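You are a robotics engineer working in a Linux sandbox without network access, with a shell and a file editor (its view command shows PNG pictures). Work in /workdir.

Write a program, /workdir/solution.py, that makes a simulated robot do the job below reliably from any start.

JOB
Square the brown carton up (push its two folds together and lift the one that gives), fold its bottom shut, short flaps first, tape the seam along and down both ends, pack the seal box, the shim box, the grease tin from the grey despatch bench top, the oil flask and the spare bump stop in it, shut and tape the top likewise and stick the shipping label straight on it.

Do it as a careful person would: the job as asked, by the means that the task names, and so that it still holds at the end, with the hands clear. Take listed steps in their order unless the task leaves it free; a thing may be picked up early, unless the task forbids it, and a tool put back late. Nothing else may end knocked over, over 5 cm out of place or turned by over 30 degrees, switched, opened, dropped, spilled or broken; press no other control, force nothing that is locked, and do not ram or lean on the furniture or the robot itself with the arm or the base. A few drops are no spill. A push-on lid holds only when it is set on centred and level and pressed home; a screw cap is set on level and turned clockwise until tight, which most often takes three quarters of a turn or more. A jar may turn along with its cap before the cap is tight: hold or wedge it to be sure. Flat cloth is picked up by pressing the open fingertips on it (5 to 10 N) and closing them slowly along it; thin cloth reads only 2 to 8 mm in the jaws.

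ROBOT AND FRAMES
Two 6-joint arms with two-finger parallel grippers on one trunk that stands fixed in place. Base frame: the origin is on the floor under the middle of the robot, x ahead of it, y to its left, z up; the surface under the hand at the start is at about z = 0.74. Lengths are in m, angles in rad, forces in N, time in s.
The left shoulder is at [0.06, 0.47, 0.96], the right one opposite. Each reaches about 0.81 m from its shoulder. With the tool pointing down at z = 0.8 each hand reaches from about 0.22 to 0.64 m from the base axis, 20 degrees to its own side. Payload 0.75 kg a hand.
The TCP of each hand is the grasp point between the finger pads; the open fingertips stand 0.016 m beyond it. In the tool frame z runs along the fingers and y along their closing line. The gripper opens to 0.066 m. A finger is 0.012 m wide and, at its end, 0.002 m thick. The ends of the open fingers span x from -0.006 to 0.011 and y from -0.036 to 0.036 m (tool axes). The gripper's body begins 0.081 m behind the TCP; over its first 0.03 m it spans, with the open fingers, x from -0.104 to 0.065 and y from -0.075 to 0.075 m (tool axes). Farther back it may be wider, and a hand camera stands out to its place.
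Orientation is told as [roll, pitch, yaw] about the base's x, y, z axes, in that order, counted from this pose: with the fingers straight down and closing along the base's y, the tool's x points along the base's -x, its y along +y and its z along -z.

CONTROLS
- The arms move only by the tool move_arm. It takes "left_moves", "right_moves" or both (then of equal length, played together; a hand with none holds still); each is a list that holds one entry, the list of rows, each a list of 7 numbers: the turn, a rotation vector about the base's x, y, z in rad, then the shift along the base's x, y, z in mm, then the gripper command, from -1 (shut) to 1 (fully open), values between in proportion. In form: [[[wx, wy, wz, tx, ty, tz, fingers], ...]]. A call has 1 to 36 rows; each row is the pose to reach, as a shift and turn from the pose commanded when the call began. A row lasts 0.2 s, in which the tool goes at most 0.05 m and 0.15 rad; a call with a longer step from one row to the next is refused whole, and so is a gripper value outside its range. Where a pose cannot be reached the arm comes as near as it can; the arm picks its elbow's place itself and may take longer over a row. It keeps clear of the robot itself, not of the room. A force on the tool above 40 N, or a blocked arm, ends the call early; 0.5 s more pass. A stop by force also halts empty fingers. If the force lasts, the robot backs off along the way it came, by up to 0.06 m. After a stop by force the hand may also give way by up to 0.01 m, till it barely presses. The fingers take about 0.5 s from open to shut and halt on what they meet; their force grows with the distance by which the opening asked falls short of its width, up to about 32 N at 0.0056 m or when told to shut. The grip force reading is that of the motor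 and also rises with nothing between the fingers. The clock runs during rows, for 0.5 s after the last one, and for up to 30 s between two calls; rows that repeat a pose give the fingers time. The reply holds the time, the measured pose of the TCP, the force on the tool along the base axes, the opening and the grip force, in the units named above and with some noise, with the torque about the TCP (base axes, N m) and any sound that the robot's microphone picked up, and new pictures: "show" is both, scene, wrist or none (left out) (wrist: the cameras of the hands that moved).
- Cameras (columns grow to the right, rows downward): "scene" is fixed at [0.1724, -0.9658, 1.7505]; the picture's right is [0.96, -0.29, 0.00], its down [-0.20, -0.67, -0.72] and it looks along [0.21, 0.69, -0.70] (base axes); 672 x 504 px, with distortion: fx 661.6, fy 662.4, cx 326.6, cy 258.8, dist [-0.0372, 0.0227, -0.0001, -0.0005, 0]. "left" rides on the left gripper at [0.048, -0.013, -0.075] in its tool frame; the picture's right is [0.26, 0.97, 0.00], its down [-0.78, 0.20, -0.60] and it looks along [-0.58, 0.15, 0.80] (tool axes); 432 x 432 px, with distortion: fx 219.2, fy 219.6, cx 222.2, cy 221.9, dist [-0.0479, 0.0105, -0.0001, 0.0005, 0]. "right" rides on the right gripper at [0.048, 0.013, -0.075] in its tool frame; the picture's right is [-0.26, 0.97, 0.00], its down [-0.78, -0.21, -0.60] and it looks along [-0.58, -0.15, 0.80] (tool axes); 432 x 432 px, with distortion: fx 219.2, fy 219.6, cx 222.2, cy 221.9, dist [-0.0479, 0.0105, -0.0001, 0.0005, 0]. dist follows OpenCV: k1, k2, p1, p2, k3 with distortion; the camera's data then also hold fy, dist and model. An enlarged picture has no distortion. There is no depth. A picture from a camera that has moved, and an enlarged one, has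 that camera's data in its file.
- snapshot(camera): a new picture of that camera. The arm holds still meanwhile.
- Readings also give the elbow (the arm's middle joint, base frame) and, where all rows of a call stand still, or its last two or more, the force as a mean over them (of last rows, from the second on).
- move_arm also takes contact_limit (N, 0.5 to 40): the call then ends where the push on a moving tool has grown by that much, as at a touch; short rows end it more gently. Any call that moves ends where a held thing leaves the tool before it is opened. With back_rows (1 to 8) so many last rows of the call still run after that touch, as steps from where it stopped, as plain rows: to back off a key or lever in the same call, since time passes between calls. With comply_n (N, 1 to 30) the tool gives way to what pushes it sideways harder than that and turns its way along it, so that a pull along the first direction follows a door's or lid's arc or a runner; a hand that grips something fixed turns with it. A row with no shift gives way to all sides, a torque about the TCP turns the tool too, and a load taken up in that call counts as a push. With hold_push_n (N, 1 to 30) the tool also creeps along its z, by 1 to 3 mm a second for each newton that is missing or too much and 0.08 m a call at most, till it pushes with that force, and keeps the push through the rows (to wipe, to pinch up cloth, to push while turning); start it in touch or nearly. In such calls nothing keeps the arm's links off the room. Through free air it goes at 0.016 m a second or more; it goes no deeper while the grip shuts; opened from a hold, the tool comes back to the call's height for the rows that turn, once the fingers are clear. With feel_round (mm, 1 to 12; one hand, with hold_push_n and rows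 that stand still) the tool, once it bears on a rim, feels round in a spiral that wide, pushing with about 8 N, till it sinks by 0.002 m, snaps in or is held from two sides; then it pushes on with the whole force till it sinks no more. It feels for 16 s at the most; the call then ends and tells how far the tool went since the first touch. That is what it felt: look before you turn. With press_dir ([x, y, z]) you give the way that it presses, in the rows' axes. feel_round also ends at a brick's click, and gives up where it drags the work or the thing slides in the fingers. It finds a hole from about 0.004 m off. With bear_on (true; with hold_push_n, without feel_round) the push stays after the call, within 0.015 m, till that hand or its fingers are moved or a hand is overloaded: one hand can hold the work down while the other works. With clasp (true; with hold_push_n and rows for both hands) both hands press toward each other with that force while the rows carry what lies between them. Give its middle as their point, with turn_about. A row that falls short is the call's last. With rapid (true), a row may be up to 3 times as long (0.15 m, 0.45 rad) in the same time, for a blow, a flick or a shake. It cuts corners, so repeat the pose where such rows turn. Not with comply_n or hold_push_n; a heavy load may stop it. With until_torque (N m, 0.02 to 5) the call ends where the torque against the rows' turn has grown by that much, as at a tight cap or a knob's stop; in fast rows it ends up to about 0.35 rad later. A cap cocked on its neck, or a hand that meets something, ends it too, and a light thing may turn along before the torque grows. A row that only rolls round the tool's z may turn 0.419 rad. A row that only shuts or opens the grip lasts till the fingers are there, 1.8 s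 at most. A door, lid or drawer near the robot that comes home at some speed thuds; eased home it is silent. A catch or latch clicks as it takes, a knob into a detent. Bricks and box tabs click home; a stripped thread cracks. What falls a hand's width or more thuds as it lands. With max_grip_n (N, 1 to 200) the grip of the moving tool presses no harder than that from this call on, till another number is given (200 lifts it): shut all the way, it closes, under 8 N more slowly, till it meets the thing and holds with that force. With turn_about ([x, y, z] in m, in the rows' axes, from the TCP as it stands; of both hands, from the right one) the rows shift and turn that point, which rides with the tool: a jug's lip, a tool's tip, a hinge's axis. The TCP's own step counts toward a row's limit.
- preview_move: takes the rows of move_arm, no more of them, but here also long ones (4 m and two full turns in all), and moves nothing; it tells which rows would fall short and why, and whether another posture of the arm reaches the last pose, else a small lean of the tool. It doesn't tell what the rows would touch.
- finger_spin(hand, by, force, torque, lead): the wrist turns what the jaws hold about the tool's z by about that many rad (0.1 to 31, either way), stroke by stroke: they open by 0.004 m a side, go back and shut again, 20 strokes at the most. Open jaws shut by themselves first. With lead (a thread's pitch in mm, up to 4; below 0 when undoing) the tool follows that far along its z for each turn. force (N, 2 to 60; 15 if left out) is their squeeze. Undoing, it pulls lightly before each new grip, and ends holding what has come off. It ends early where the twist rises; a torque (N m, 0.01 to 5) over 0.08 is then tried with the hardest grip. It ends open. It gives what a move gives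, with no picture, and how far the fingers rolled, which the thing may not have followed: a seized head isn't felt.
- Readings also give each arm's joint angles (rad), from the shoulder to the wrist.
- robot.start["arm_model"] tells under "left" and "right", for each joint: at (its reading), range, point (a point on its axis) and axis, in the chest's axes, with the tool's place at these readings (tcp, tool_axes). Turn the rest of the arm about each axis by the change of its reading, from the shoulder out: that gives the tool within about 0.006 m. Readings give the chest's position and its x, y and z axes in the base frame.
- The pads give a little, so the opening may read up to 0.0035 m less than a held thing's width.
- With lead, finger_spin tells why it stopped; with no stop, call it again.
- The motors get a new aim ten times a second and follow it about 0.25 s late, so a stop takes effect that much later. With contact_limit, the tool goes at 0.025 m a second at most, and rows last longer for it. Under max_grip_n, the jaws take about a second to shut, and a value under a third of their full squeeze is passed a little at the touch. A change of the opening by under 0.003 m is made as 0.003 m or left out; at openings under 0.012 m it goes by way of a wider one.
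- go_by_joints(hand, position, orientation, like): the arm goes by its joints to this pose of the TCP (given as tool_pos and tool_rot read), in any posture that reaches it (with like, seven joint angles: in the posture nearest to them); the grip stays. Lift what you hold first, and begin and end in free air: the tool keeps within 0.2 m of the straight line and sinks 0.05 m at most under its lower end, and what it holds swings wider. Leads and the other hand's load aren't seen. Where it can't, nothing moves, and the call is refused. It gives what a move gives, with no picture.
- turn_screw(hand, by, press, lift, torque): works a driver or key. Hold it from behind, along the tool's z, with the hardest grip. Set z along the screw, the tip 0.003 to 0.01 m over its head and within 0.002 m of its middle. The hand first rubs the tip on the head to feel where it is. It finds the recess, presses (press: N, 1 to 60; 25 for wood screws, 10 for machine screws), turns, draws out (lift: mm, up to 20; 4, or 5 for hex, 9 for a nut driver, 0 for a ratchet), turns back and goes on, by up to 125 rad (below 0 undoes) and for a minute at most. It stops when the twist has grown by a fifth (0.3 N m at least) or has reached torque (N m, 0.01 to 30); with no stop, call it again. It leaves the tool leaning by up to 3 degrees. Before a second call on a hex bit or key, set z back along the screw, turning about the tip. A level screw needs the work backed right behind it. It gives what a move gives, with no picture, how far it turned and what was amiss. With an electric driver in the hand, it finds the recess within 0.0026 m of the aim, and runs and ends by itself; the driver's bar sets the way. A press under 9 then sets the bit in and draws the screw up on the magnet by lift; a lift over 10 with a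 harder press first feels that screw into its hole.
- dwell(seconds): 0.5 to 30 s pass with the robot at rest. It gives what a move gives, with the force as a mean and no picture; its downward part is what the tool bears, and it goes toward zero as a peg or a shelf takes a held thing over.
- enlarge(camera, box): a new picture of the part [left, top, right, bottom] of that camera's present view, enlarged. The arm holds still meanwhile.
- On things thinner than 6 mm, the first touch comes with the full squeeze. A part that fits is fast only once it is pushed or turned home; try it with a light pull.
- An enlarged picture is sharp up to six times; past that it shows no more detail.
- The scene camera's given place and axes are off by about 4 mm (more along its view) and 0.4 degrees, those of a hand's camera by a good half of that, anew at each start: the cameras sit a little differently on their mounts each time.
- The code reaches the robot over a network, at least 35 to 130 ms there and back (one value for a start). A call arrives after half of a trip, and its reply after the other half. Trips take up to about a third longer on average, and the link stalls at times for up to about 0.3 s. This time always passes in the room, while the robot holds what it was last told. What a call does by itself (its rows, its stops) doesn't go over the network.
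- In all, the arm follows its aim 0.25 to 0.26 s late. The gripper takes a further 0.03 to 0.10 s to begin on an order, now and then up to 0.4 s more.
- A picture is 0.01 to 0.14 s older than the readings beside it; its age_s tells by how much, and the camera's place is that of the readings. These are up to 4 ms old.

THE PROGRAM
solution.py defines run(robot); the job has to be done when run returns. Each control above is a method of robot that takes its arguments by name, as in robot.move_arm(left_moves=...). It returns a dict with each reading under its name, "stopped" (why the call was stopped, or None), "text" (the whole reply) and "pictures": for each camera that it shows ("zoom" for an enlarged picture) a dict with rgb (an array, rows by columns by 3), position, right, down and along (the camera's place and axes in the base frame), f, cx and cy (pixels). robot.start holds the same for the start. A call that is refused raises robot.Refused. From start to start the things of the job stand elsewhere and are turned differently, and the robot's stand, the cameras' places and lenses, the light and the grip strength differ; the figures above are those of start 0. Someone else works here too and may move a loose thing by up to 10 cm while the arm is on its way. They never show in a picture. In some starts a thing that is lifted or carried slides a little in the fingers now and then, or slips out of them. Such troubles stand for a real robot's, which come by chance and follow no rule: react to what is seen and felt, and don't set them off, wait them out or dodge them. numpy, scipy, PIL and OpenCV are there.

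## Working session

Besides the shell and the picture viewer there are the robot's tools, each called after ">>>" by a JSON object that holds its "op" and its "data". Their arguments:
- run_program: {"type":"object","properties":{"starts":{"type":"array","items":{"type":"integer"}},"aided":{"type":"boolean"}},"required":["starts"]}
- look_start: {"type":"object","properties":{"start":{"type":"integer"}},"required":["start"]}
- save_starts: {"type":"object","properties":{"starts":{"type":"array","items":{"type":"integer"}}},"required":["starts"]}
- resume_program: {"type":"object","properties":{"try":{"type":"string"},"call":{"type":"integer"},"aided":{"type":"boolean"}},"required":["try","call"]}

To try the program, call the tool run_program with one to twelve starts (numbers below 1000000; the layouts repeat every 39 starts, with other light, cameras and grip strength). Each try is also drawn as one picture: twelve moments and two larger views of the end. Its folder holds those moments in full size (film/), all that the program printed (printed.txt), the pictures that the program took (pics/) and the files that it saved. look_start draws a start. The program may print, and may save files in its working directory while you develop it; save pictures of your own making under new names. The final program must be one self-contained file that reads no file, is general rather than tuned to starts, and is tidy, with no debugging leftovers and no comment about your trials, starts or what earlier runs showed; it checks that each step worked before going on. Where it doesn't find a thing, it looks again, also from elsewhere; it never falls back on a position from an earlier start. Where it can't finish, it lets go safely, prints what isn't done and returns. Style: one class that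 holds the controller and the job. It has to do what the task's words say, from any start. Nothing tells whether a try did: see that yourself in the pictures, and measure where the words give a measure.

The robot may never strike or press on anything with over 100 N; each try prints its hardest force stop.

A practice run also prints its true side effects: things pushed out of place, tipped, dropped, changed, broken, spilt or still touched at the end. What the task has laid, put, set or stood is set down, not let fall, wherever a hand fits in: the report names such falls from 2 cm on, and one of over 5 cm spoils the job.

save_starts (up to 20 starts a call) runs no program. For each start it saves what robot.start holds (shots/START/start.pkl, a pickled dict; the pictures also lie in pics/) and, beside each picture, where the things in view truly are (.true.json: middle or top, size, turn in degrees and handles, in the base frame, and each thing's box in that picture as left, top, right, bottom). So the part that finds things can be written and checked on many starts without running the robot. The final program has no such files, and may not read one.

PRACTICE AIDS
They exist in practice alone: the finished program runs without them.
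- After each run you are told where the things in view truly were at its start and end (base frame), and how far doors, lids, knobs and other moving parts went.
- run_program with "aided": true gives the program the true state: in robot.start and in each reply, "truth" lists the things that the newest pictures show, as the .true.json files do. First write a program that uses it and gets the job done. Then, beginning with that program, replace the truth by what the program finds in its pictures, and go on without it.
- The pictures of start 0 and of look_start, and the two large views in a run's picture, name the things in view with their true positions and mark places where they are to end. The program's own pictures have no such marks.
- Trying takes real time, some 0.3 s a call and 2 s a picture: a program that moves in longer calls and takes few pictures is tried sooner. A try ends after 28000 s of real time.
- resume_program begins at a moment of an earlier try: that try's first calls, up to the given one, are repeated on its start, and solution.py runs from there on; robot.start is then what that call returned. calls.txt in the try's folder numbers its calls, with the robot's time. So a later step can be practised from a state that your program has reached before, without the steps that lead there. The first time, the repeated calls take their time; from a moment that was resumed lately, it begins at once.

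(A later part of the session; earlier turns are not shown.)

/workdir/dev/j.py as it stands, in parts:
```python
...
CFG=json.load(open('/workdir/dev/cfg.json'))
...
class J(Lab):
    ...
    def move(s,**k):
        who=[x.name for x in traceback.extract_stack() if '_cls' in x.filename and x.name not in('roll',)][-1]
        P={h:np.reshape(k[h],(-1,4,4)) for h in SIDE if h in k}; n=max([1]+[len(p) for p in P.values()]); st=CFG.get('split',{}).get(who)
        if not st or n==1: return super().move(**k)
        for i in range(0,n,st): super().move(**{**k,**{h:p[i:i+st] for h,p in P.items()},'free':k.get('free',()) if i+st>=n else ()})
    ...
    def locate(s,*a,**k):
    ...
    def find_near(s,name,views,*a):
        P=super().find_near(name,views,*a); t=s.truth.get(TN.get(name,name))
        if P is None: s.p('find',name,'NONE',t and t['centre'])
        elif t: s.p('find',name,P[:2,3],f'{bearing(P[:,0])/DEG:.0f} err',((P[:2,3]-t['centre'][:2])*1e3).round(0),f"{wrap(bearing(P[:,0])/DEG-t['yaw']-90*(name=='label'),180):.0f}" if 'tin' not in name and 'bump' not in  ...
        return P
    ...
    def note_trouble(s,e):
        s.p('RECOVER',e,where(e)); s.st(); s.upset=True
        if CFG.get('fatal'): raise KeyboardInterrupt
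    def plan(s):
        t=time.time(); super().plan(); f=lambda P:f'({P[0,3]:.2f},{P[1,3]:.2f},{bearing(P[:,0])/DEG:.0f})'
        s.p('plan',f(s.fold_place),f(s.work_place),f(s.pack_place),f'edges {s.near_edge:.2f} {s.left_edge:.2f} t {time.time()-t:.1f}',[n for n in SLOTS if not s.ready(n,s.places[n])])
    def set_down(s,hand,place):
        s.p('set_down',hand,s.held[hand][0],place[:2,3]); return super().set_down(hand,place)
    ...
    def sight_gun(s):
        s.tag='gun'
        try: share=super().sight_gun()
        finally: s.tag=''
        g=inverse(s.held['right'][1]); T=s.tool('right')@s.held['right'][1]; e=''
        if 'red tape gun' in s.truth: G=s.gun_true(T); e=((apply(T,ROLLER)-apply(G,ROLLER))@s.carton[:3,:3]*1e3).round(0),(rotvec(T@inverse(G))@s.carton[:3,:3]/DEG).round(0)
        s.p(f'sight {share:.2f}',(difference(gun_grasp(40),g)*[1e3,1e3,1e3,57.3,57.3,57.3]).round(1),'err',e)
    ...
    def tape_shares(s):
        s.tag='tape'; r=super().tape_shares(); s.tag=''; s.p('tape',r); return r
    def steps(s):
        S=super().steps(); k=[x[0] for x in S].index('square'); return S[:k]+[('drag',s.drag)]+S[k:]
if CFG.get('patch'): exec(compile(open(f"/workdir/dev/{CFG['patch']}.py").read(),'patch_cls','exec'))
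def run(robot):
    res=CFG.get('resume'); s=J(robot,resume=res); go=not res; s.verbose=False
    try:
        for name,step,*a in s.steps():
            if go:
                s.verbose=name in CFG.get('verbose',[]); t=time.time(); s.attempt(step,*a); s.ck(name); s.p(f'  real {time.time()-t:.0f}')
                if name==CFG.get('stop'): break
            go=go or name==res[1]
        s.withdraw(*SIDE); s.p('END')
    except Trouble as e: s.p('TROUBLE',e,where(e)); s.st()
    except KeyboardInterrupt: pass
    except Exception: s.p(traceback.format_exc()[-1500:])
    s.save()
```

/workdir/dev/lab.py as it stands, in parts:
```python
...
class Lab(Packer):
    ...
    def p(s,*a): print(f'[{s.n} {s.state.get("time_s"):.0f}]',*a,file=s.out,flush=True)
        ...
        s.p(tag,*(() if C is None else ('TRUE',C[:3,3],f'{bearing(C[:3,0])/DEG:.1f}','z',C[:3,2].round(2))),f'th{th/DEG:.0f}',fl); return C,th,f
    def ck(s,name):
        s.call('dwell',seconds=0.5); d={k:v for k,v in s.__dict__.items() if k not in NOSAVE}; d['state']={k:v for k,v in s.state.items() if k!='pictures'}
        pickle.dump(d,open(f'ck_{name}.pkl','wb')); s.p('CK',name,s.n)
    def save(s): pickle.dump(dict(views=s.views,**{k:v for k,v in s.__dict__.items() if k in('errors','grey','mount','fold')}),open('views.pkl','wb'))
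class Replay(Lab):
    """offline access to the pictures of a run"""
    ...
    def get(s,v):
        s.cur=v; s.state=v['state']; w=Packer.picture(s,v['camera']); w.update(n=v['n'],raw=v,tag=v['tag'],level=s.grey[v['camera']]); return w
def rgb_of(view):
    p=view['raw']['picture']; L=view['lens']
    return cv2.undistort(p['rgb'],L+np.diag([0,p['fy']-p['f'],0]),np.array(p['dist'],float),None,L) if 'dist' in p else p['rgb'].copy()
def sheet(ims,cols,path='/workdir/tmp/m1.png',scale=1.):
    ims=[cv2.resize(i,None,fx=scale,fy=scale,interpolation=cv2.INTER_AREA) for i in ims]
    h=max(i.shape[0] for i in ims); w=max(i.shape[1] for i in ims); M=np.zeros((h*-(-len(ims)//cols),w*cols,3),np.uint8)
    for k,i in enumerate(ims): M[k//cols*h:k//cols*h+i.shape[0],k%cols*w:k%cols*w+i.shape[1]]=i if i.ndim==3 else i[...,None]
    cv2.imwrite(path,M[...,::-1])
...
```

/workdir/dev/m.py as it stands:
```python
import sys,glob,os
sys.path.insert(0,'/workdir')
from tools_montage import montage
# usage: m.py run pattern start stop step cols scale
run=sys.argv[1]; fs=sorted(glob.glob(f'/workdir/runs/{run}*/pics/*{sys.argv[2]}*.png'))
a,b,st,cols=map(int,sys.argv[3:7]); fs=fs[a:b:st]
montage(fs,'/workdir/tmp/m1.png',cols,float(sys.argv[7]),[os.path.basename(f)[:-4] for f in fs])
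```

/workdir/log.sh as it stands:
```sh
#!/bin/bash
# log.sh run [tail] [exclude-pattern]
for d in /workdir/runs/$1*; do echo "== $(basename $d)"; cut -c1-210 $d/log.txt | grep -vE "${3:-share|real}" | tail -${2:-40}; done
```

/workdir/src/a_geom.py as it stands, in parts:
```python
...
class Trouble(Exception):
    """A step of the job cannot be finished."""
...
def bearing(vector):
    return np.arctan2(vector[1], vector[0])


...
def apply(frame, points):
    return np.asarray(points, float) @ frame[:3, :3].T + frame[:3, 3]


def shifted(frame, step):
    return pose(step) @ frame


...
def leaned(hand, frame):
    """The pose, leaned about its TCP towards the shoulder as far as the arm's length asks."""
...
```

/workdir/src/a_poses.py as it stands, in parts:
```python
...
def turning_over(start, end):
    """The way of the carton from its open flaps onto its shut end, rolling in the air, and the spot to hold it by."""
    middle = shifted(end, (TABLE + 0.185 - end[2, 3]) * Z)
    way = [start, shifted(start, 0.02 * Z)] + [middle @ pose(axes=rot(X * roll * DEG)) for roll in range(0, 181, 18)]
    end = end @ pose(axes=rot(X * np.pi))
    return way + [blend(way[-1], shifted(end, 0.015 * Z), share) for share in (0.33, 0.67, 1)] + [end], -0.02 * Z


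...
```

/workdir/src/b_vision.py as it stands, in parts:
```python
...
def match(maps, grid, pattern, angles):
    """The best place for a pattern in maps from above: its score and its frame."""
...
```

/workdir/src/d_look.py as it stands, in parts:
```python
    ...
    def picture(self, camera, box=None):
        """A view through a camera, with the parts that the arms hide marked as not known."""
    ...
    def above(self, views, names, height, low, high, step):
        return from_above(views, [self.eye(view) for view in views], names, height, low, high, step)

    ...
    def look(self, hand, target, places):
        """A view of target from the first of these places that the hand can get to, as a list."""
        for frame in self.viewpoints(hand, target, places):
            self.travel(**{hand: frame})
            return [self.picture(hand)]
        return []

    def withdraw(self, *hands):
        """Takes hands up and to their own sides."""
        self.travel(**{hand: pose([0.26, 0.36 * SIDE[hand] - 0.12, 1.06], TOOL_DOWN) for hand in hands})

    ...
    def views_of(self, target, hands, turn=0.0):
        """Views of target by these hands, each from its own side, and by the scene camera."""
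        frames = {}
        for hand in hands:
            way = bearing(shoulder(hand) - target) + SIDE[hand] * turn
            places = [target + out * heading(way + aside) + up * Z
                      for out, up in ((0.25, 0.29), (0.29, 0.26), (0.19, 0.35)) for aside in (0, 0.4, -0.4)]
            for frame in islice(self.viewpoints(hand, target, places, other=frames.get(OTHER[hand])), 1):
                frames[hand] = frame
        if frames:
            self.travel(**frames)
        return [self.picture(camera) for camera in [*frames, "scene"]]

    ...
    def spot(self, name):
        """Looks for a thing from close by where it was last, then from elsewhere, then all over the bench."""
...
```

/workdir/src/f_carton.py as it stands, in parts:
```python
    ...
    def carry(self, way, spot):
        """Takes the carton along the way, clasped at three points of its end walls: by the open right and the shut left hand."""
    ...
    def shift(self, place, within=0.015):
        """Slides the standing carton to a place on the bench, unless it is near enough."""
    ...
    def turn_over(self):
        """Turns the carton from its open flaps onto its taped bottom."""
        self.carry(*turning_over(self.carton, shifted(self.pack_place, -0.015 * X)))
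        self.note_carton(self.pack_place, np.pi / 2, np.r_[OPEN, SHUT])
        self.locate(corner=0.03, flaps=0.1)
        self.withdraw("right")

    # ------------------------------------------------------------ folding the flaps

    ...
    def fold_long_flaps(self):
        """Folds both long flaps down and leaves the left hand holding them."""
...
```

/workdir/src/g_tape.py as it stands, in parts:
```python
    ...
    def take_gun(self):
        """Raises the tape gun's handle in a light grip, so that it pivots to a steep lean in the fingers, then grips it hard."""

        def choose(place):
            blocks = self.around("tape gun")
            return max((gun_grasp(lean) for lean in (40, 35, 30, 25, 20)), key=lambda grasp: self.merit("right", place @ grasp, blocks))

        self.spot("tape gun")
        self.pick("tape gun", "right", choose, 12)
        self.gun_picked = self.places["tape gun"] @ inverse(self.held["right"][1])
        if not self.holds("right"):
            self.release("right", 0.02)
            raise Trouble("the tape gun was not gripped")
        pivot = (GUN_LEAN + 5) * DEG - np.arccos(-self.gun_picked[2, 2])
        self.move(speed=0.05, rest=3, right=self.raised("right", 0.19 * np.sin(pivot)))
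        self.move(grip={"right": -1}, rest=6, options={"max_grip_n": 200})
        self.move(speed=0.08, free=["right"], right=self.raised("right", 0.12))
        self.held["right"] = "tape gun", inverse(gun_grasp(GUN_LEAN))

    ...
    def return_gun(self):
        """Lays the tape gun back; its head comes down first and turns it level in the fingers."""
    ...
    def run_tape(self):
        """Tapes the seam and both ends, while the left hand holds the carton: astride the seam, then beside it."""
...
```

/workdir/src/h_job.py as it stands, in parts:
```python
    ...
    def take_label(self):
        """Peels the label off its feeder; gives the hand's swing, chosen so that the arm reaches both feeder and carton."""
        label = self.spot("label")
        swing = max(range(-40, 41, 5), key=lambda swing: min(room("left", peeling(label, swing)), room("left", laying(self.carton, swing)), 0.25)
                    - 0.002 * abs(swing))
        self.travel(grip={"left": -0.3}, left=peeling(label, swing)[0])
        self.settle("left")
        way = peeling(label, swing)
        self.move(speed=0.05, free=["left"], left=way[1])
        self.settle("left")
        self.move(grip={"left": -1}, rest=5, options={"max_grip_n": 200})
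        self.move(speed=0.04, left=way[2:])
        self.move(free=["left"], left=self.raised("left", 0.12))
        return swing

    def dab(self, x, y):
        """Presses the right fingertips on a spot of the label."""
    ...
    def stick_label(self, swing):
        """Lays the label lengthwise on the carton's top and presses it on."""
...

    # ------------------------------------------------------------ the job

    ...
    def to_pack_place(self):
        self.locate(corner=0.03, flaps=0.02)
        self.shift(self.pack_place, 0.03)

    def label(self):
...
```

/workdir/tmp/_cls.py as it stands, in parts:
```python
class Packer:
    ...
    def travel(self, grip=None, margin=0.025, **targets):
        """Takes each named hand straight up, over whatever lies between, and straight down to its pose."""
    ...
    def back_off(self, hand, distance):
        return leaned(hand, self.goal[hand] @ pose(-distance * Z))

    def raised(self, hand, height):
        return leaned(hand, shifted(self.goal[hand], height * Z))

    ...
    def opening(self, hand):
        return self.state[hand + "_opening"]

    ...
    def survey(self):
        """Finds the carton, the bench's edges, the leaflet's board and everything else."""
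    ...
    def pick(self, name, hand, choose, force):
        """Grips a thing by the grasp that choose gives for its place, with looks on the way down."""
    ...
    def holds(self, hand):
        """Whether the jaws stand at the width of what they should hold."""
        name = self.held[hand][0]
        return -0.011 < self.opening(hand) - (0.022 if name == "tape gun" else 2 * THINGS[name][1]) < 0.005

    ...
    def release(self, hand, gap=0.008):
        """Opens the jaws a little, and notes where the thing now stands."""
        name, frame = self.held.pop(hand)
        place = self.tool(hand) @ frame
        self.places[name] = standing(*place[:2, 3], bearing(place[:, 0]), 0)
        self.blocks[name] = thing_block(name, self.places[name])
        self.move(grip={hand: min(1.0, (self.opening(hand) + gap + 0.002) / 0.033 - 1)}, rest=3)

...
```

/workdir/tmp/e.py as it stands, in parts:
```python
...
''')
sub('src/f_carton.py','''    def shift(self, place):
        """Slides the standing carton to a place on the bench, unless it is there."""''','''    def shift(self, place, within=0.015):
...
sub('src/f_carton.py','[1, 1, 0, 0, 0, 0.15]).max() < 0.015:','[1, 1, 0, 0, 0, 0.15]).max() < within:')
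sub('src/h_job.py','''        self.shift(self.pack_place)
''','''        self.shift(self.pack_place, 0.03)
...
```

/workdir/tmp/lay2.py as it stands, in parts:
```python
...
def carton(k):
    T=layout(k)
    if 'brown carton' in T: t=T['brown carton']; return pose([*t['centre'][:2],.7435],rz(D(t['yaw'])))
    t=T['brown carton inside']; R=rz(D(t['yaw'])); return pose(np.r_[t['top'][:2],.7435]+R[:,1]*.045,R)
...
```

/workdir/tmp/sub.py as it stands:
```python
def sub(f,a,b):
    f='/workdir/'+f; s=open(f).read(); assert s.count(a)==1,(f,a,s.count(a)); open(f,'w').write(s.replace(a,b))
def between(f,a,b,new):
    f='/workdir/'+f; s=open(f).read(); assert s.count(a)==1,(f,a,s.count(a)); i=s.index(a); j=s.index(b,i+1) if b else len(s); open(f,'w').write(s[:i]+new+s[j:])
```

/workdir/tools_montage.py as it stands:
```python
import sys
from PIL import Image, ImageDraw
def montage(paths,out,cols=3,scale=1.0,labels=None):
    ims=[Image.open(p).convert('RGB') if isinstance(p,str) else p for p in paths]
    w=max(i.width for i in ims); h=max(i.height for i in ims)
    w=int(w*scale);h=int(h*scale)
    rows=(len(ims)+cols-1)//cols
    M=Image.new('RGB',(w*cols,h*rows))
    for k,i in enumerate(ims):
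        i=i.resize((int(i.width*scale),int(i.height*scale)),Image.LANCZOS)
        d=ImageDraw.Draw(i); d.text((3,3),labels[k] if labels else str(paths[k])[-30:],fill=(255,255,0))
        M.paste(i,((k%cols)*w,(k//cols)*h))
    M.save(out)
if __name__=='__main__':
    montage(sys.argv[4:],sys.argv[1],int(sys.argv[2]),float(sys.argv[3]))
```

>>> {"op": "resume_program", "data": {"try": "083_start0", "call": 653, "aided": true}}

```text
start 0: the program ran to its end; ended at 1166 s after 72 calls; force stops 0; side effects: none; picture: runs/084_start0/film.png
truly, at the start (base frame, m): brown carton middle [0.384, -0.157, 0.742], turned -57.0 degrees; seal box middle [0.587, 0.26, 0.756], turned -176.0 degrees; brown carton inside top [0.346, -0.181, 0.828], turned -57.0 degrees; shim box middle [0.296, 0.164, 0.751], turned -44.0 degrees; grease tin middle [0.374, 0.075, 0.753], turned -70.0 degrees; oil flask middle [0.383, 0.272, 0.755], turned -150.0 degrees; spare bump stop middle [0.506, 0.104, 0.76], turned -136.0 degrees; shipping label middle [0.638, 0.106, 0.815], turned -61.0 degrees; brown carton left wall middle [0.365, -0.128, 0.749], turned to 2.0 degrees (shut 90.0, open 0.0); brown carton left bottom flap middle [0.289, -0.176, 0.749], turned to 0.0 degrees (shut 90.0, open 0.0); brown carton front bottom flap middle [0.305, -0.208, 0.742], turned to 0.0 degrees (shut 90.0, open 0.0); brown carton left top flap middle [0.44, -0.079, 0.749], turned to 0.0 degrees (shut 90.0, open 0.0); brown carton front top flap middle [0.463, -0.107, 0.742], turned to 0.0 degrees (shut 90.0, open 0.0); brown carton back wall middle [0.475, -0.3, 0.752], turned to 178.0 degrees (shut 90.0, open 0.0); brown carton back bottom flap middle [0.396, -0.351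, 0.752], turned to 0.0 degrees (shut 90.0, open 0.0); brown carton back top flap middle [0.554, -0.25, 0.752], turned to 0.0 degrees (shut 90.0, open 0.0)
truly, at the end (base frame, m): brown carton middle [0.412, -0.005, 0.792], turned -37.0 degrees; shipping label middle [0.382, -0.044, 0.845], turned -127.0 degrees; brown carton left top flap middle [0.3, -0.027, 0.839], turned to 90.0 degrees (shut 90.0, open 0.0); brown carton left wall middle [0.265, -0.003, 0.792], turned to 88.1 degrees (shut 90.0, open 0.0); brown carton front top flap middle [0.386, -0.039, 0.843], turned to 90.2 degrees (shut 90.0, open 0.0); brown carton back top flap middle [0.338, -0.112, 0.843], turned to 90.2 degrees (shut 90.0, open 0.0); brown carton back wall middle [0.312, -0.147, 0.792], turned to 91.9 degrees (shut 90.0, open 0.0); red tape gun middle [0.563, -0.534, 0.769], turned 7.0 degrees; brown carton right top flap middle [0.425, -0.124, 0.839], turned to 90.0 degrees (shut 90.0, open 0.0)
truly, parts that move: brown carton left wall turns from 90 (shut) to 0 (open) degrees: 2 at the start, 2 to 88.1 on the way, 88.1 at the end; brown carton left bottom flap turns from 90 (shut) to 0 (open) degrees: 0 at the start, 0 to 89.8 on the way, 89.7 at the end; brown carton front bottom flap turns from 90 (shut) to 0 (open) degrees: 0 at the start, 0 to 90 on the way, 90 at the end; brown carton left top flap turns from 90 (shut) to 0 (open) degrees: 0 at the start, 0 to 90 on the way, 90 at the end; brown carton front top flap turns from 90 (shut) to 0 (open) degrees: 0 at the start, 0 to 90.3 on the way, 90.2 at the end; brown carton back wall turns from 90 (shut) to 0 (open) degrees: 178 at the start, 91.9 to 178 on the way, 91.9 at the end; brown carton back bottom flap turns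 from 90 (shut) to 0 (open) degrees: 0 at the start, 0 to 0 on the way, 0 at the end; brown carton back top flap turns from 90 (shut) to 0 (open) degrees: 0 at the start, 0 to 90.3 on the way, 90.2 at the end
```

```bash
cd /workdir; ./log.sh 084 90 "tips|film|real|dab" | cut -c1-170; cat > tmp/t23.py <<'EOF'
import sys; sys.path.insert(0,'/workdir/dev')
from j import *
s=Replay(sys.argv[1]+'_start*')
V=[v for v in s.saved if v['tag'] in sys.argv[2].split(',')][int(sys.argv[3]) if len(sys.argv)>3 else 0:]
sheet([cv2.resize(rgb_of(s.get(v)),(400,400)) for v in V],4)
EOF
python3 tmp/t23.py 084 take_label,label; cp tmp/m1.png tmp/m2.png; python3 dev/m.py 084_start0 zoom 0 12 1 4 0.45
```

```text
== 084_start0
[656 1056] find label [0.644 0.1  ] 29 err [ 6. -6.] 0 
[659 1064]   settle 0.3258 L [0.554 0.059 0.82 ] e[ 0. -0. -0.] F[-6  7  5] o0.0230 R [ 0.534 -0.257  0.929] e[ 0. -1. -1.] F[-6 -1  1] o0.0456
[660 1066]   take_label 0.3501 L [0.588 0.078 0.819] e[-1.  0. -0.] F[-7  7  4] o0.0230 R [ 0.534 -0.257  0.929] e[ 0. -1. -1.] F[-7 -1  1] o0.0456
[664 1069]   take_label 0.3494 L [0.59  0.078 0.823] e[1. 0. 3.] F[-12  12   7] o0.0000 R [ 0.534 -0.257  0.929] e[ 0. -1. -1.] F[-5  0  1] o0.0456
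[668 1073]   take_label 0.3141 L [0.561 0.064 0.901] e[-1.  0.  1.] F[ 9 -9 -6] o0.0000 R [ 0.534 -0.256  0.928] e[ 1. -1. -1.] F[-4  0  1] o0.0456
[672 1076]   take_label 0.3268 L [0.562 0.064 1.022] e[-1. -0.  2.] F[ 1 -1 -5] o0.0000 R [ 0.534 -0.256  0.928] e[ 1. -1. -2.] F[-4  0  0] o0.0456
[678 1088]   stick_label 0.2618 L [ 0.361 -0.022  0.944] e[ 1. -0. -1.] F[ 0 -1  3] o0.0000 R [ 0.534 -0.256  0.928] e[ 0. -1. -2.] F[-3  0  0] o0.0456
[680 1091]   stick_label 0.2867 L [ 0.347 -0.01   0.864] e[1. 1. 1.] F[ 2 -3  3] o0.0000 R [ 0.534 -0.256  0.928] e[ 0. -1. -2.] F[-2  0  1] o0.0456
[686 1104]   stick_label 0.0823 L [ 0.347 -0.009  0.861] e[ 1.  2. -2.] F[0 1 0] o0.0101 R [ 0.414 -0.077  0.86 ] e[1. 2. 4.] F[0 0 9] o0.0000
[688 1106]   stick_label 0.1082 L [0.326 0.005 0.87 ] e[ 1. -0.  1.] F[ 6 -6 -7] o0.0101 R [ 0.414 -0.077  0.86 ] e[1. 2. 4.] F[ 1  0 10] o0.0000
[690 1108]   stick_label 0.1767 L [0.281 0.041 0.916] e[0. 1. 1.] F[ 4 -5 -7] o0.0101 R [ 0.414 -0.077  0.86 ] e[1. 2. 4.] F[ 0 -1 11] o0.0000
[716 1152]   stick_label 0.0919 L [0.279 0.042 0.919] e[-1.  2.  3.] F[ 1 -1 -2] o0.0101 R [ 0.336 -0.05   0.937] e[0. 0. 1.] F[ 0  0 -6] o0.0000
[724 1164] CK label 724
[725 1166] END
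```

View /workdir/tmp/m2.png

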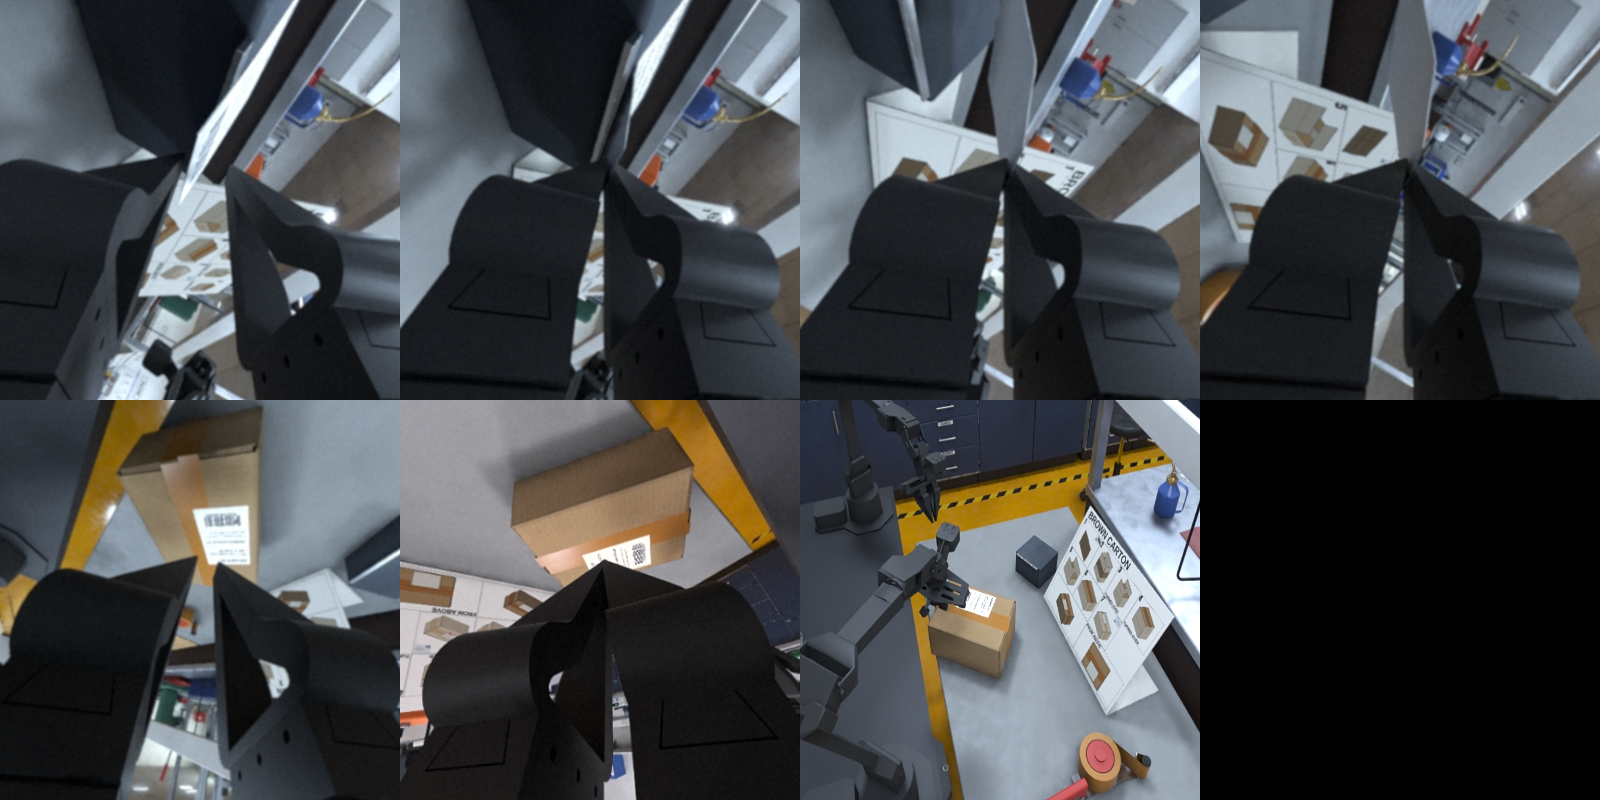

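```bash
cd /workdir; cat > tmp/e1.py <<'EOF'
import sys; sys.path.insert(0,'tmp')
from sub import *
sub('src/d_look.py','''            self.travel(**{hand: frame})
            return [self.picture(hand)]''','''            self.travel(grip={hand: 1}, **{hand: frame})
            return [self.picture(hand)]''')
sub('src/d_look.py','''            self.travel(**frames)
        return''','''            self.travel(grip=dict.fromkeys(frames, 1), **frames)
        return''')
open('src/g_tape.py','a').write('''
    def seal(self):
        """Folds the long flaps over the short ones and tapes them."""
        self.shift(self.work_place)
        self.spot("tape gun")
        self.fold_long_flaps()
        self.take_gun()
        self.sight_gun()
        self.run_tape()
        self.return_gun()
        self.locate(corner=0.03, flaps=0.02)
        if (self.tape_shares() < [0.8, 0.92, 0.8]).any():
            raise Trouble("the tape does not cover the seam and both ends")
''')
sub('src/g_tape.py','''        self.spot("tape gun")
        self.pick(''','''        self.pick(''')
sub('src/g_tape.py','''        self.spot("tape gun")
        self.fold_long_flaps()
''','''        self.fold_long_flaps()
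        self.spot("tape gun")
''')
sub('src/f_carton.py','''        self.carry(*turning_over(''','''        self.shift(self.pack_place, 0.03)
        self.carry(*turning_over(''')
sub('src/h_job.py','''        self.move(free=["left"], left=self.raised("left", 0.12))
''','''        self.move(free=["left"], left=self.raised("left", 0.12))
        if self.find_near("label", [self.picture("scene")], label, 0.01, 10) is not None:
            raise Trouble("the label did not come off its feeder")
''')
sub('src/h_job.py','''        label = self.spot("label")
''','''        self.withdraw("right")
        label = self.spot("label")
''')
between('src/h_job.py','    # ------------------------------------------------------------ the job',None,'''    def label_turn(self):
        """By how many degrees the label on the carton's top is askew, or None if it is not there."""
        middle, views = apply(self.carton, [0, LABEL_Y, ON_END]), self.views_of(self.carton[:3, 3], SIDE)
        maps, grid, _ = self.above(views, ["light"], middle[2], middle[:2] - 0.13, middle[:2] + 0.13, 0.0015)
        score, frame = match(maps, grid, THINGS["label"][3][:2], bearing(self.carton[:, 0]) + np.arange(-44, 45, 2) * DEG)
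        return (bearing(frame[:, 0]) - bearing(self.carton[:, 0])) / DEG if score > 0.5 else None

    def label(self):
        self.stick_label(self.take_label())
        self.locate(corner=0.02, flaps=0.01)
        turn = self.label_turn()
        if turn is None:
            raise Trouble("the label is not on the carton")
        if abs(turn) > 6:
            print(f"The label is {abs(turn):.0f} degrees askew.")

    # ------------------------------------------------------------ the job

    def let_go(self):
        """Gets both hands free and empty."""
        for hand in SIDE:
            if hand in self.held and not self.holds(hand):
                self.release(hand, 0.066)
            if hand not in self.held and 0.0015 < self.opening(hand) < 0.008 and self.grip[hand] < -0.9:
                self.move(grip={hand: 0}, rest=3)
        for hand in SIDE:
            start = self.goal[hand] if hand in self.held else self.back_off(hand, 0.015)
            with suppress(Trouble):
                self.move(speed=0.06, free=[hand], **{hand: [start, leaned(hand, shifted(start, 0.06 * Z))]})
        for hand, (name, _) in list(self.held.items()):
            if name == "tape gun":
                self.return_gun()
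            else:
                self.set_down(hand, self.places[name])

    def recover(self):
        """Lets go after a step went wrong, and looks how the carton now stands."""
        self.let_go()
        if "carton" in self.blocks:
            self.locate(corner=0.2, flaps=0.3)
        self.upset = False

    def attempt(self, step, *arguments, tries=4):
        """Does a step, and begins it anew if it goes wrong."""
        for count in range(1, tries + 1):
            try:
                if self.upset:
                    self.recover()
                return step(*arguments)
            except Trouble as trouble:
                self.note_trouble(trouble)
                if count == tries:
                    raise

    def note_trouble(self, trouble):
        print("Trouble:", trouble)
        self.upset = True

    def prepare(self):
        self.survey()
        self.plan()

    def steps(self):
        return [("survey", self.prepare), ("clear", self.clear_bench), ("square", self.square), ("stand", self.stand_up),
                ("short1", self.fold_short_flaps), ("bottom", self.seal), ("turn", self.turn_over),
                *[(name.split()[0], self.pack, name) for name in SLOTS],
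                ("short2", self.fold_short_flaps), ("top", self.seal), ("label", self.label)]
''')
sub('dev/j.py','''    def steps(s):
        S=super().steps(); k=[x[0] for x in S].index('square'); return S[:k]+[('drag',s.drag)]+S[k:]
''','''    def label_turn(s):
        s.tag='label'; r=super().label_turn(); s.tag=''; t=s.truth.get('shipping label'); s.p('label',r,t and (t['centre'],t['yaw'],t['tilt'])); return r
''')
sub('dev/j.py','''if CFG.get('fatal'): raise KeyboardInterrupt''','''s.count=getattr(s,'count',0)+1
        if CFG.get('fatal') and s.count>=CFG['fatal']: raise KeyboardInterrupt''')
sub('dev/j.py',"s.attempt(step,*a); s.ck(name); s.p(f'  real {time.time()-t:.0f}')","s.attempt(step,*a); s.ck(name,f'real {time.time()-t:.0f}')")
sub('dev/lab.py',"def ck(s,name):","def ck(s,name,*a):")
sub('dev/lab.py',"s.p('CK',name,s.n)","s.p('CK',name,s.n,*a)")
sub('dev/lab.py',"""if k in('errors','grey','mount','fold')}""","""if k in('errors','grey','mount','fold','carton','blocks','places')}""")
EOF
python3 tmp/e1.py; cat log.sh; ./cfg.sh '{"fatal":5}'; df -h /workdir | tail -1; du -sh runs
```

```text
#!/bin/bash
# log.sh run [tail] [exclude-pattern]
for d in /workdir/runs/$1*; do echo "== $(basename $d)"; cut -c1-210 $d/log.txt | grep -vE "${3:-share|real}" | tail -${2:-40}; done
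/dev/vda        252G  3.3G   78G   4% /
1.7G	runs
```

>>> {"op": "run_program", "data": {"starts": [1,2,9,13], "aided": true}}

```text
start 1: the program ran to its end; ended at 542 s after 347 calls; force stops 0; side effects: none; picture: runs/085_start1/film.png
truly, at the start (base frame, m): brown carton middle [0.47, -0.115, 0.742], turned -90.0 degrees; seal box middle [0.458, 0.29, 0.756], turned 163.0 degrees; brown carton inside top [0.425, -0.115, 0.828], turned -90.0 degrees; shim box middle [0.424, 0.106, 0.751], turned -175.0 degrees; grease tin middle [0.337, 0.213, 0.753], turned -52.0 degrees; oil flask middle [0.44, 0.193, 0.755], turned -93.0 degrees; spare bump stop middle [0.54, 0.072, 0.76], turned 147.0 degrees; shipping label middle [0.625, 0.145, 0.815], turned -90.0 degrees; brown carton left bottom flap middle [0.38, -0.08, 0.749], turned to 0.0 degrees (shut 90.0, open 0.0); brown carton front bottom flap middle [0.376, -0.115, 0.742], turned to 0.0 degrees (shut 90.0, open 0.0); label feeder middle [0.651, 0.145, 0.777], turned -90.0 degrees; brown carton back bottom flap middle [0.376, -0.285, 0.752], turned to 0.0 degrees (shut 90.0, open 0.0); brown carton left wall middle [0.47, -0.08, 0.749], turned to 2.0 degrees (shut 90.0, open 0.0); brown carton right bottom flap middle [0.38, -0.32, 0.745], turned to -0.0 degrees (shut 90.0, open 0.0); brown carton back wall middle [0.47, -0.285, 0.752], turned to 178.0 degrees (shut 90.0, open 0.0); brown carton left top flap middle [0.56, -0.08, 0.749], turned to 0.0 degrees (shut 90.0, open 0.0)
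truly, at the end (base frame, m): brown carton middle [0.47, -0.115, 0.742], turned -90.0 degrees; seal box middle [0.458, 0.29, 0.756], turned 163.0 degrees; brown carton inside top [0.425, -0.115, 0.828], turned -90.0 degrees; shim box middle [0.424, 0.106, 0.751], turned -175.0 degrees; grease tin middle [0.337, 0.213, 0.753], turned -52.0 degrees; oil flask middle [0.44, 0.193, 0.755], turned -93.0 degrees; spare bump stop middle [0.54, 0.072, 0.76], turned 147.0 degrees; shipping label middle [0.625, 0.145, 0.815], turned -90.0 degrees; brown carton right bottom flap middle [0.38, -0.32, 0.745], turned to -0.0 degrees (shut 90.0, open 0.0); brown carton back bottom flap middle [0.376, -0.285, 0.752], turned to 0.0 degrees (shut 90.0, open 0.0); red tape gun middle [0.499, -0.548, 0.769], turned 5.0 degrees; brown carton right wall middle [0.47, -0.32, 0.745], turned to 2.0 degrees (shut 90.0, open 0.0); brown carton back wall middle [0.47, -0.285, 0.752], turned to 178.0 degrees (shut 90.0, open 0.0)
truly, parts that move: brown carton left bottom flap turns from 90 (shut) to 0 (open) degrees: 0 at the start, 0 to 0 on the way, 0 at the end; brown carton front bottom flap turns from 90 (shut) to 0 (open) degrees: 0 at the start, 0 to 0 on the way, 0 at the end; brown carton back bottom flap turns from 90 (shut) to 0 (open) degrees: 0 at the start, 0 to 0 on the way, 0 at the end; brown carton left wall turns from 90 (shut) to 0 (open) degrees: 2 at the start, 2 to 2 on the way, 2 at the end; brown carton right bottom flap turns from 90 (shut) to 0 (open) degrees: -0 at the start, -0 to -0 on the way, -0 at the end; brown carton back wall turns from 90 (shut) to 0 (open) degrees: 178 at the start, 178 to 178 on the way, 178 at the end; brown carton left top flap turns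 from 90 (shut) to 0 (open) degrees: 0 at the start, 0 to 0 on the way, 0 at the end; brown carton right wall turns from 90 (shut) to 0 (open) degrees: 2 at the start, 2 to 2 on the way, 2 at the end

start 2: the program ran to its end; ended at 506 s after 321 calls; force stops 0; side effects: none; picture: runs/085_start2/film.png
truly, at the start (base frame, m): brown carton middle [0.467, -0.152, 0.742], turned -82.0 degrees; seal box middle [0.264, -0.027, 0.756], turned -80.0 degrees; brown carton inside top [0.423, -0.158, 0.828], turned -82.0 degrees; shim box middle [0.372, 0.038, 0.751], turned -115.0 degrees; grease tin middle [0.492, 0.081, 0.753], turned 123.0 degrees; oil flask middle [0.451, 0.197, 0.755], turned 121.0 degrees; spare bump stop middle [0.304, 0.198, 0.76], turned -138.0 degrees; shipping label middle [0.616, 0.122, 0.815], turned -86.0 degrees; brown carton back wall middle [0.49, -0.321, 0.752], turned to 178.0 degrees (shut 90.0, open 0.0); brown carton back bottom flap middle [0.397, -0.333, 0.752], turned to 0.0 degrees (shut 90.0, open 0.0); brown carton back top flap middle [0.583, -0.308, 0.752], turned to 0.0 degrees (shut 90.0, open 0.0); brown carton front bottom flap middle [0.374, -0.165, 0.742], turned to 0.0 degrees (shut 90.0, open 0.0); brown carton left wall middle [0.462, -0.117, 0.749], turned to 2.0 degrees (shut 90.0, open 0.0); brown carton left bottom flap middle [0.373, -0.13, 0.749], turned to 0.0 degrees (shut 90.0, open 0.0); brown carton front top flap middle [0.56, -0.139, 0.742], turned to 0.0 degrees (shut 90.0, open 0.0); brown carton left top flap middle [0.551, -0.105, 0.749], turned to 0.0 degrees (shut 90.0, open 0.0)
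truly, at the end (base frame, m): brown carton middle [0.405, -0.086, 0.876], turned 1.0 degrees; seal box middle [0.657, 0.301, 0.756], turned 21.0 degrees; brown carton inside top [0.403, 0.0, 0.921], turned 1.0 degrees; shim box middle [0.57, 0.258, 0.751], turned -64.0 degrees; grease tin middle [0.345, 0.321, 0.753], turned -157.0 degrees; oil flask middle [0.469, 0.297, 0.755], turned 155.0 degrees; spare bump stop middle [0.261, 0.175, 0.76], turned 68.0 degrees; shipping label middle [0.616, 0.122, 0.815], turned -86.0 degrees; brown carton front bottom flap middle [0.405, -0.09, 0.97], turned to -4.6 degrees (shut 90.0, open 0.0); brown carton left bottom flap middle [0.337, -0.02, 0.966], turned to 1.3 degrees (shut 90.0, open 0.0); brown carton back bottom flap middle [0.511, 0.051, 0.97], turned to -1.1 degrees (shut 90.0, open 0.0); brown carton left wall middle [0.337, -0.02, 0.876], turned to 49.8 degrees (shut 90.0, open 0.0); brown carton back wall middle [0.511, 0.05, 0.876], turned to 130.2 degrees (shut 90.0, open 0.0); brown carton right bottom flap middle [0.579, -0.016, 0.966], turned to 0.6 degrees (shut 90.0, open 0.0); brown carton front top flap middle [0.405, -0.086, 0.783], turned to 1.0 degrees (shut 90.0, open 0.0); brown carton right wall middle [0.58, -0.017, 0.876], turned to 49.8 degrees (shut 90.0, open 0.0)
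truly, parts that move: brown carton back wall turns from 90 (shut) to 0 (open) degrees: 178 at the start, 45 to 178 on the way, 130.2 at the end; brown carton back bottom flap turns from 90 (shut) to 0 (open) degrees: 0 at the start, -15.2 to 0 on the way, -1.1 at the end; brown carton back top flap turns from 90 (shut) to 0 (open) degrees: 0 at the start, -0.1 to 0.8 on the way, 0.8 at the end; brown carton front bottom flap turns from 90 (shut) to 0 (open) degrees: 0 at the start, -20.1 to 0.5 on the way, -4.6 at the end; brown carton left wall turns from 90 (shut) to 0 (open) degrees: 2 at the start, 2 to 135 on the way, 49.8 at the end; brown carton left bottom flap turns from 90 (shut) to 0 (open) degrees: 0 at the start, 0 to 8.4 on the way, 1.3 at the end; brown carton front top flap turns from 90 (shut) to 0 (open) degrees: 0 at the start, 0 to 1.2 on the way, 1 at the end; brown carton left top flap turns from 90 (shut) to 0 (open) degrees: 0 at the start, -0.6 to 0 on the way, -0.6 at the end

start 9: the program ran to its end; ended at 516 s after 319 calls; force stops 0; side effects: none; picture: runs/085_start9/film.png
truly, at the start (base frame, m): brown carton middle [0.347, -0.178, 0.742], turned -63.0 degrees; seal box middle [0.31, 0.251, 0.756], turned 157.0 degrees; brown carton inside top [0.307, -0.199, 0.828], turned -63.0 degrees; shim box middle [0.421, 0.069, 0.751], turned 169.0 degrees; grease tin middle [0.317, 0.006, 0.753], turned 47.0 degrees; oil flask middle [0.269, 0.107, 0.755], turned -98.0 degrees; spare bump stop middle [0.555, -0.026, 0.76], turned 141.0 degrees; shipping label middle [0.514, 0.166, 0.815], turned -99.0 degrees; brown carton back wall middle [0.424, -0.329, 0.752], turned to 178.0 degrees (shut 90.0,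 open 0.0); brown carton back top flap middle [0.508, -0.287, 0.752], turned to 0.0 degrees (shut 90.0, open 0.0); brown carton left wall middle [0.331, -0.147, 0.749], turned to 2.0 degrees (shut 90.0, open 0.0); brown carton front top flap middle [0.43, -0.135, 0.742], turned to 0.0 degrees (shut 90.0, open 0.0); brown carton left top flap middle [0.411, -0.106, 0.749], turned to 0.0 degrees (shut 90.0, open 0.0); brown carton back bottom flap middle [0.341, -0.372, 0.752], turned to 0.0 degrees (shut 90.0, open 0.0); brown carton front bottom flap middle [0.263, -0.221, 0.742], turned to 0.0 degrees (shut 90.0, open 0.0); brown carton left bottom flap middle [0.251, -0.188, 0.749], turned to 0.0 degrees (shut 90.0, open 0.0)
truly, at the end (base frame, m): brown carton middle [0.264, -0.073, 0.876], turned -89.0 degrees; seal box middle [0.381, 0.302, 0.756], turned 154.0 degrees; brown carton inside top [0.35, -0.072, 0.921], turned -89.0 degrees; shim box middle [0.249, 0.161, 0.751], turned 35.0 degrees; grease tin middle [0.246, 0.264, 0.753], turned -67.0 degrees; oil flask middle [0.593, 0.301, 0.755], turned -18.0 degrees; spare bump stop middle [0.494, 0.327, 0.76], turned -154.0 degrees; shipping label middle [0.514, 0.166, 0.815], turned -99.0 degrees; brown carton right bottom flap middle [0.351, -0.19, 0.966], turned to 1.4 degrees (shut 90.0, open 0.0); brown carton left bottom flap middle [0.349, 0.053, 0.966], turned to -0.8 degrees (shut 90.0, open 0.0); brown carton right wall middle [0.352, -0.192, 0.876], turned to 91.5 degrees (shut 90.0, open 0.0); brown carton back bottom flap middle [0.436, -0.067, 0.97], turned to 1.1 degrees (shut 90.0, open 0.0); brown carton left wall middle [0.349, 0.052, 0.876], turned to 91.5 degrees (shut 90.0, open 0.0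); brown carton front bottom flap middle [0.264, -0.073, 0.97], turned to 0.7 degrees (shut 90.0, open 0.0); brown carton back wall middle [0.437, -0.067, 0.876], turned to 88.5 degrees (shut 90.0, open 0.0); brown carton right top flap middle [0.351, -0.192, 0.787], turned to 0.0 degrees (shut 90.0, open 0.0)
truly, parts that move: brown carton back wall turns from 90 (shut) to 0 (open) degrees: 178 at the start, 45 to 178 on the way, 88.5 at the end; brown carton back top flap turns from 90 (shut) to 0 (open) degrees: 0 at the start, -1.4 to 0 on the way, -0.8 at the end; brown carton left wall turns from 90 (shut) to 0 (open) degrees: 2 at the start, 2 to 135 on the way, 91.5 at the end; brown carton front top flap turns from 90 (shut) to 0 (open) degrees: 0 at the start, 0 to 0.3 on the way, 0.3 at the end; brown carton left top flap turns from 90 (shut) to 0 (open) degrees: 0 at the start, 0 to 4 on the way, 1.2 at the end; brown carton back bottom flap turns from 90 (shut) to 0 (open) degrees: 0 at the start, 0 to 1.6 on the way, 1.1 at the end; brown carton front bottom flap turns from 90 (shut) to 0 (open) degrees: 0 at the start, 0 to 0.7 on the way, 0.7 at the end; brown carton left bottom flap turns from 90 (shut) to 0 (open) degrees: 0 at the start, -0.8 to 0 on the way, -0.8 at the end

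start 13: the program ran to its end; ended at 566 s after 362 calls; force stops 0; side effects: none; picture: runs/085_start13/film.png
truly, at the start (base frame, m): brown carton middle [0.381, -0.17, 0.742], turned -85.0 degrees; seal box middle [0.324, 0.148, 0.756], turned 119.0 degrees; brown carton inside top [0.337, -0.173, 0.828], turned -85.0 degrees; shim box middle [0.248, -0.003, 0.751], turned -48.0 degrees; grease tin middle [0.373, 0.048, 0.753], turned 84.0 degrees; oil flask middle [0.386, 0.292, 0.755], turned -157.0 degrees; spare bump stop middle [0.423, 0.144, 0.76], turned 160.0 degrees; shipping label middle [0.525, 0.125, 0.815], turned -79.0 degrees; label feeder middle [0.55, 0.13, 0.777], turned -79.0 degrees; brown carton left bottom flap middle [0.289, -0.142, 0.749], turned to 0.0 degrees (shut 90.0, open 0.0); brown carton left wall middle [0.378, -0.135, 0.749], turned to 2.0 degrees (shut 90.0, open 0.0); brown carton front bottom flap middle [0.288, -0.177, 0.742], turned to 0.0 degrees (shut 90.0, open 0.0); brown carton left top flap middle [0.468, -0.127, 0.749], turned to 0.0 degrees (shut 90.0, open 0.0); brown carton front top flap middle [0.475, -0.162, 0.742], turned to 0.0 degrees (shut 90.0, open 0.0); brown carton back bottom flap middle [0.302, -0.347, 0.752], turned to 0.0 degrees (shut 90.0, open 0.0); brown carton back wall middle [0.395, -0.339, 0.752], turned to 178.0 degrees (shut 90.0, open 0.0)
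truly, at the end (base frame, m): brown carton middle [0.471, -0.246, 0.742], turned -87.0 degrees; seal box middle [0.271, 0.343, 0.756], turned -126.0 degrees; brown carton inside top [0.427, -0.248, 0.828], turned -87.0 degrees; shim box middle [0.481, 0.362, 0.751], turned -17.0 degrees; grease tin middle [0.257, 0.14, 0.753], turned -48.0 degrees; oil flask middle [0.386, 0.292, 0.755], turned -157.0 degrees; spare bump stop middle [0.423, 0.144, 0.76], turned 160.0 degrees; shipping label middle [0.525, 0.125, 0.815], turned -79.0 degrees; brown carton left bottom flap middle [0.38, -0.215, 0.749], turned to 0.0 degrees (shut 90.0, open 0.0); brown carton left wall middle [0.469, -0.21, 0.749], turned to 2.0 degrees (shut 90.0, open 0.0); brown carton front bottom flap middle [0.378, -0.25, 0.742], turned to 0.0 degrees (shut 90.0, open 0.0); brown carton back bottom flap middle [0.386, -0.42, 0.752], turned to 0.0 degrees (shut 90.0, open 0.0); brown carton left top flap middle [0.559, -0.206, 0.749], turned to 0.0 degrees (shut 90.0, open 0.0); brown carton back wall middle [0.48, -0.415, 0.752], turned to 178.0 degrees (shut 90.0, open 0.0); brown carton front top flap middle [0.565, -0.241, 0.742], turned to 0.0 degrees (shut 90.0, open 0.0); brown carton right wall middle [0.482, -0.45, 0.745], turned to 2.0 degrees (shut 90.0, open 0.0)
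truly, parts that move: brown carton left bottom flap turns from 90 (shut) to 0 (open) degrees: 0 at the start, 0 to 0 on the way, 0 at the end; brown carton left wall turns from 90 (shut) to 0 (open) degrees: 2 at the start, 2 to 2 on the way, 2 at the end; brown carton front bottom flap turns from 90 (shut) to 0 (open) degrees: 0 at the start, 0 to 0 on the way, 0 at the end; brown carton left top flap turns from 90 (shut) to 0 (open) degrees: 0 at the start, 0 to 0 on the way, 0 at the end; brown carton front top flap turns from 90 (shut) to 0 (open) degrees: 0 at the start, 0 to 0 on the way, 0 at the end; brown carton back bottom flap turns from 90 (shut) to 0 (open) degrees: 0 at the start, 0 to 0 on the way, 0 at the end; brown carton back wall turns from 90 (shut) to 0 (open) degrees: 178 at the start, 178 to 178 on the way, 178 at the end; brown carton right wall turns from 90 (shut) to 0 (open) degrees: 2 at the start, 2 to 2 on the way, 2 at the end
```

```bash
cd /workdir; for r in 085 086 087 088; do grep -E "CK|RECOVER|TROUBLE|END|Error|tape \[|label [-0-9N]|plan" runs/${r}_*/log.txt | cut -c1-170 | awk '/CK/{printf "%s:%s ",$4,$7; next}{print ""; print}'; echo; echo ==; done
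```

```text
runs/085_start1/log.txt:[80 123] RECOVER the spare bump stop was not found ['attempt', 'prepare', 'survey', 'spot']

runs/085_start1/log.txt:[169 262] RECOVER the spare bump stop was not found ['attempt', 'prepare', 'survey', 'spot']

runs/085_start1/log.txt:[258 402] RECOVER the spare bump stop was not found ['attempt', 'prepare', 'survey', 'spot']

runs/085_start1/log.txt:[347 542] RECOVER the spare bump stop was not found ['attempt', 'prepare', 'survey', 'spot']

runs/085_start1/log.txt:[347 542] TROUBLE the spare bump stop was not found ['attempt', 'prepare', 'survey', 'spot']

runs/085_start13/log.txt:[62 100] plan (0.41,-0.14,-74) (0.39,-0.06,-38) (0.33,-0.05,-83) edges 0.20 0.40 t 2.8 ['seal box', 'shim box', 'grease tin']
survey:85 clear:91 
runs/085_start13/log.txt:[182 294] RECOVER the flat carton could not be slid to its place ['attempt', 'square', 'drag']

runs/085_start13/log.txt:[242 386] RECOVER the flat carton could not be slid to its place ['attempt', 'square', 'drag']

runs/085_start13/log.txt:[302 475] RECOVER the flat carton could not be slid to its place ['attempt', 'square', 'drag']

runs/085_start13/log.txt:[362 566] RECOVER the flat carton could not be slid to its place ['attempt', 'square', 'drag']

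runs/085_start13/log.txt:[362 566] TROUBLE the flat carton could not be slid to its place ['attempt', 'square', 'drag']

runs/085_start2/log.txt:[62 93] plan (0.37,0.04,-90) (0.35,-0.08,-38) (0.36,-0.03,-83) edges 0.23 0.35 t 2.4 ['seal box', 'shim box', 'grease tin', 'oil flask', 'spare bu
survey:80 clear:145 square:117 stand:30 short1:72 
runs/085_start2/log.txt:[297 480] RECOVER the left arm cannot reach [ 0.33 -0.12  1.04] ['seal', 'shift', 'tow', 'travel', 'solve']

runs/085_start2/log.txt:[305 489] RECOVER the left arm cannot reach [ 0.33 -0.12  1.04] ['seal', 'shift', 'tow', 'travel', 'solve']

runs/085_start2/log.txt:[313 497] RECOVER the left arm cannot reach [ 0.33 -0.12  1.04] ['seal', 'shift', 'tow', 'travel', 'solve']

runs/085_start2/log.txt:[321 506] RECOVER the left arm cannot reach [ 0.33 -0.12  1.04] ['seal', 'shift', 'tow', 'travel', 'solve']

runs/085_start2/log.txt:[321 506] TROUBLE the left arm cannot reach [ 0.33 -0.12  1.04] ['seal', 'shift', 'tow', 'travel', 'solve']

runs/085_start9/log.txt:[62 106] plan (0.35,-0.00,-90) (0.39,-0.06,-38) (0.35,-0.05,-83) edges 0.21 0.35 t 2.6 ['seal box', 'shim box', 'grease tin', 'oil flask', 'spare 
survey:88 clear:163 square:136 
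runs/085_start9/log.txt:[259 448] RECOVER the carton is not between the hands ['attempt', 'stand_up', 'carry', 'check']

runs/085_start9/log.txt:[279 472] RECOVER the carton was not found in the shape that it should have ['attempt', 'recover', 'locate']

runs/085_start9/log.txt:[299 494] RECOVER the carton was not found in the shape that it should have ['attempt', 'recover', 'locate']

runs/085_start9/log.txt:[319 516] RECOVER the carton was not found in the shape that it should have ['attempt', 'recover', 'locate']

runs/085_start9/log.txt:[319 516] TROUBLE the carton was not found in the shape that it should have ['attempt', 'recover', 'locate']

==

==

==

==grep: runs/086_*/log.txt: No such file or directory
grep: runs/087_*/log.txt: No such file or directory
grep: runs/088_*/log.txt: No such file or directory
```

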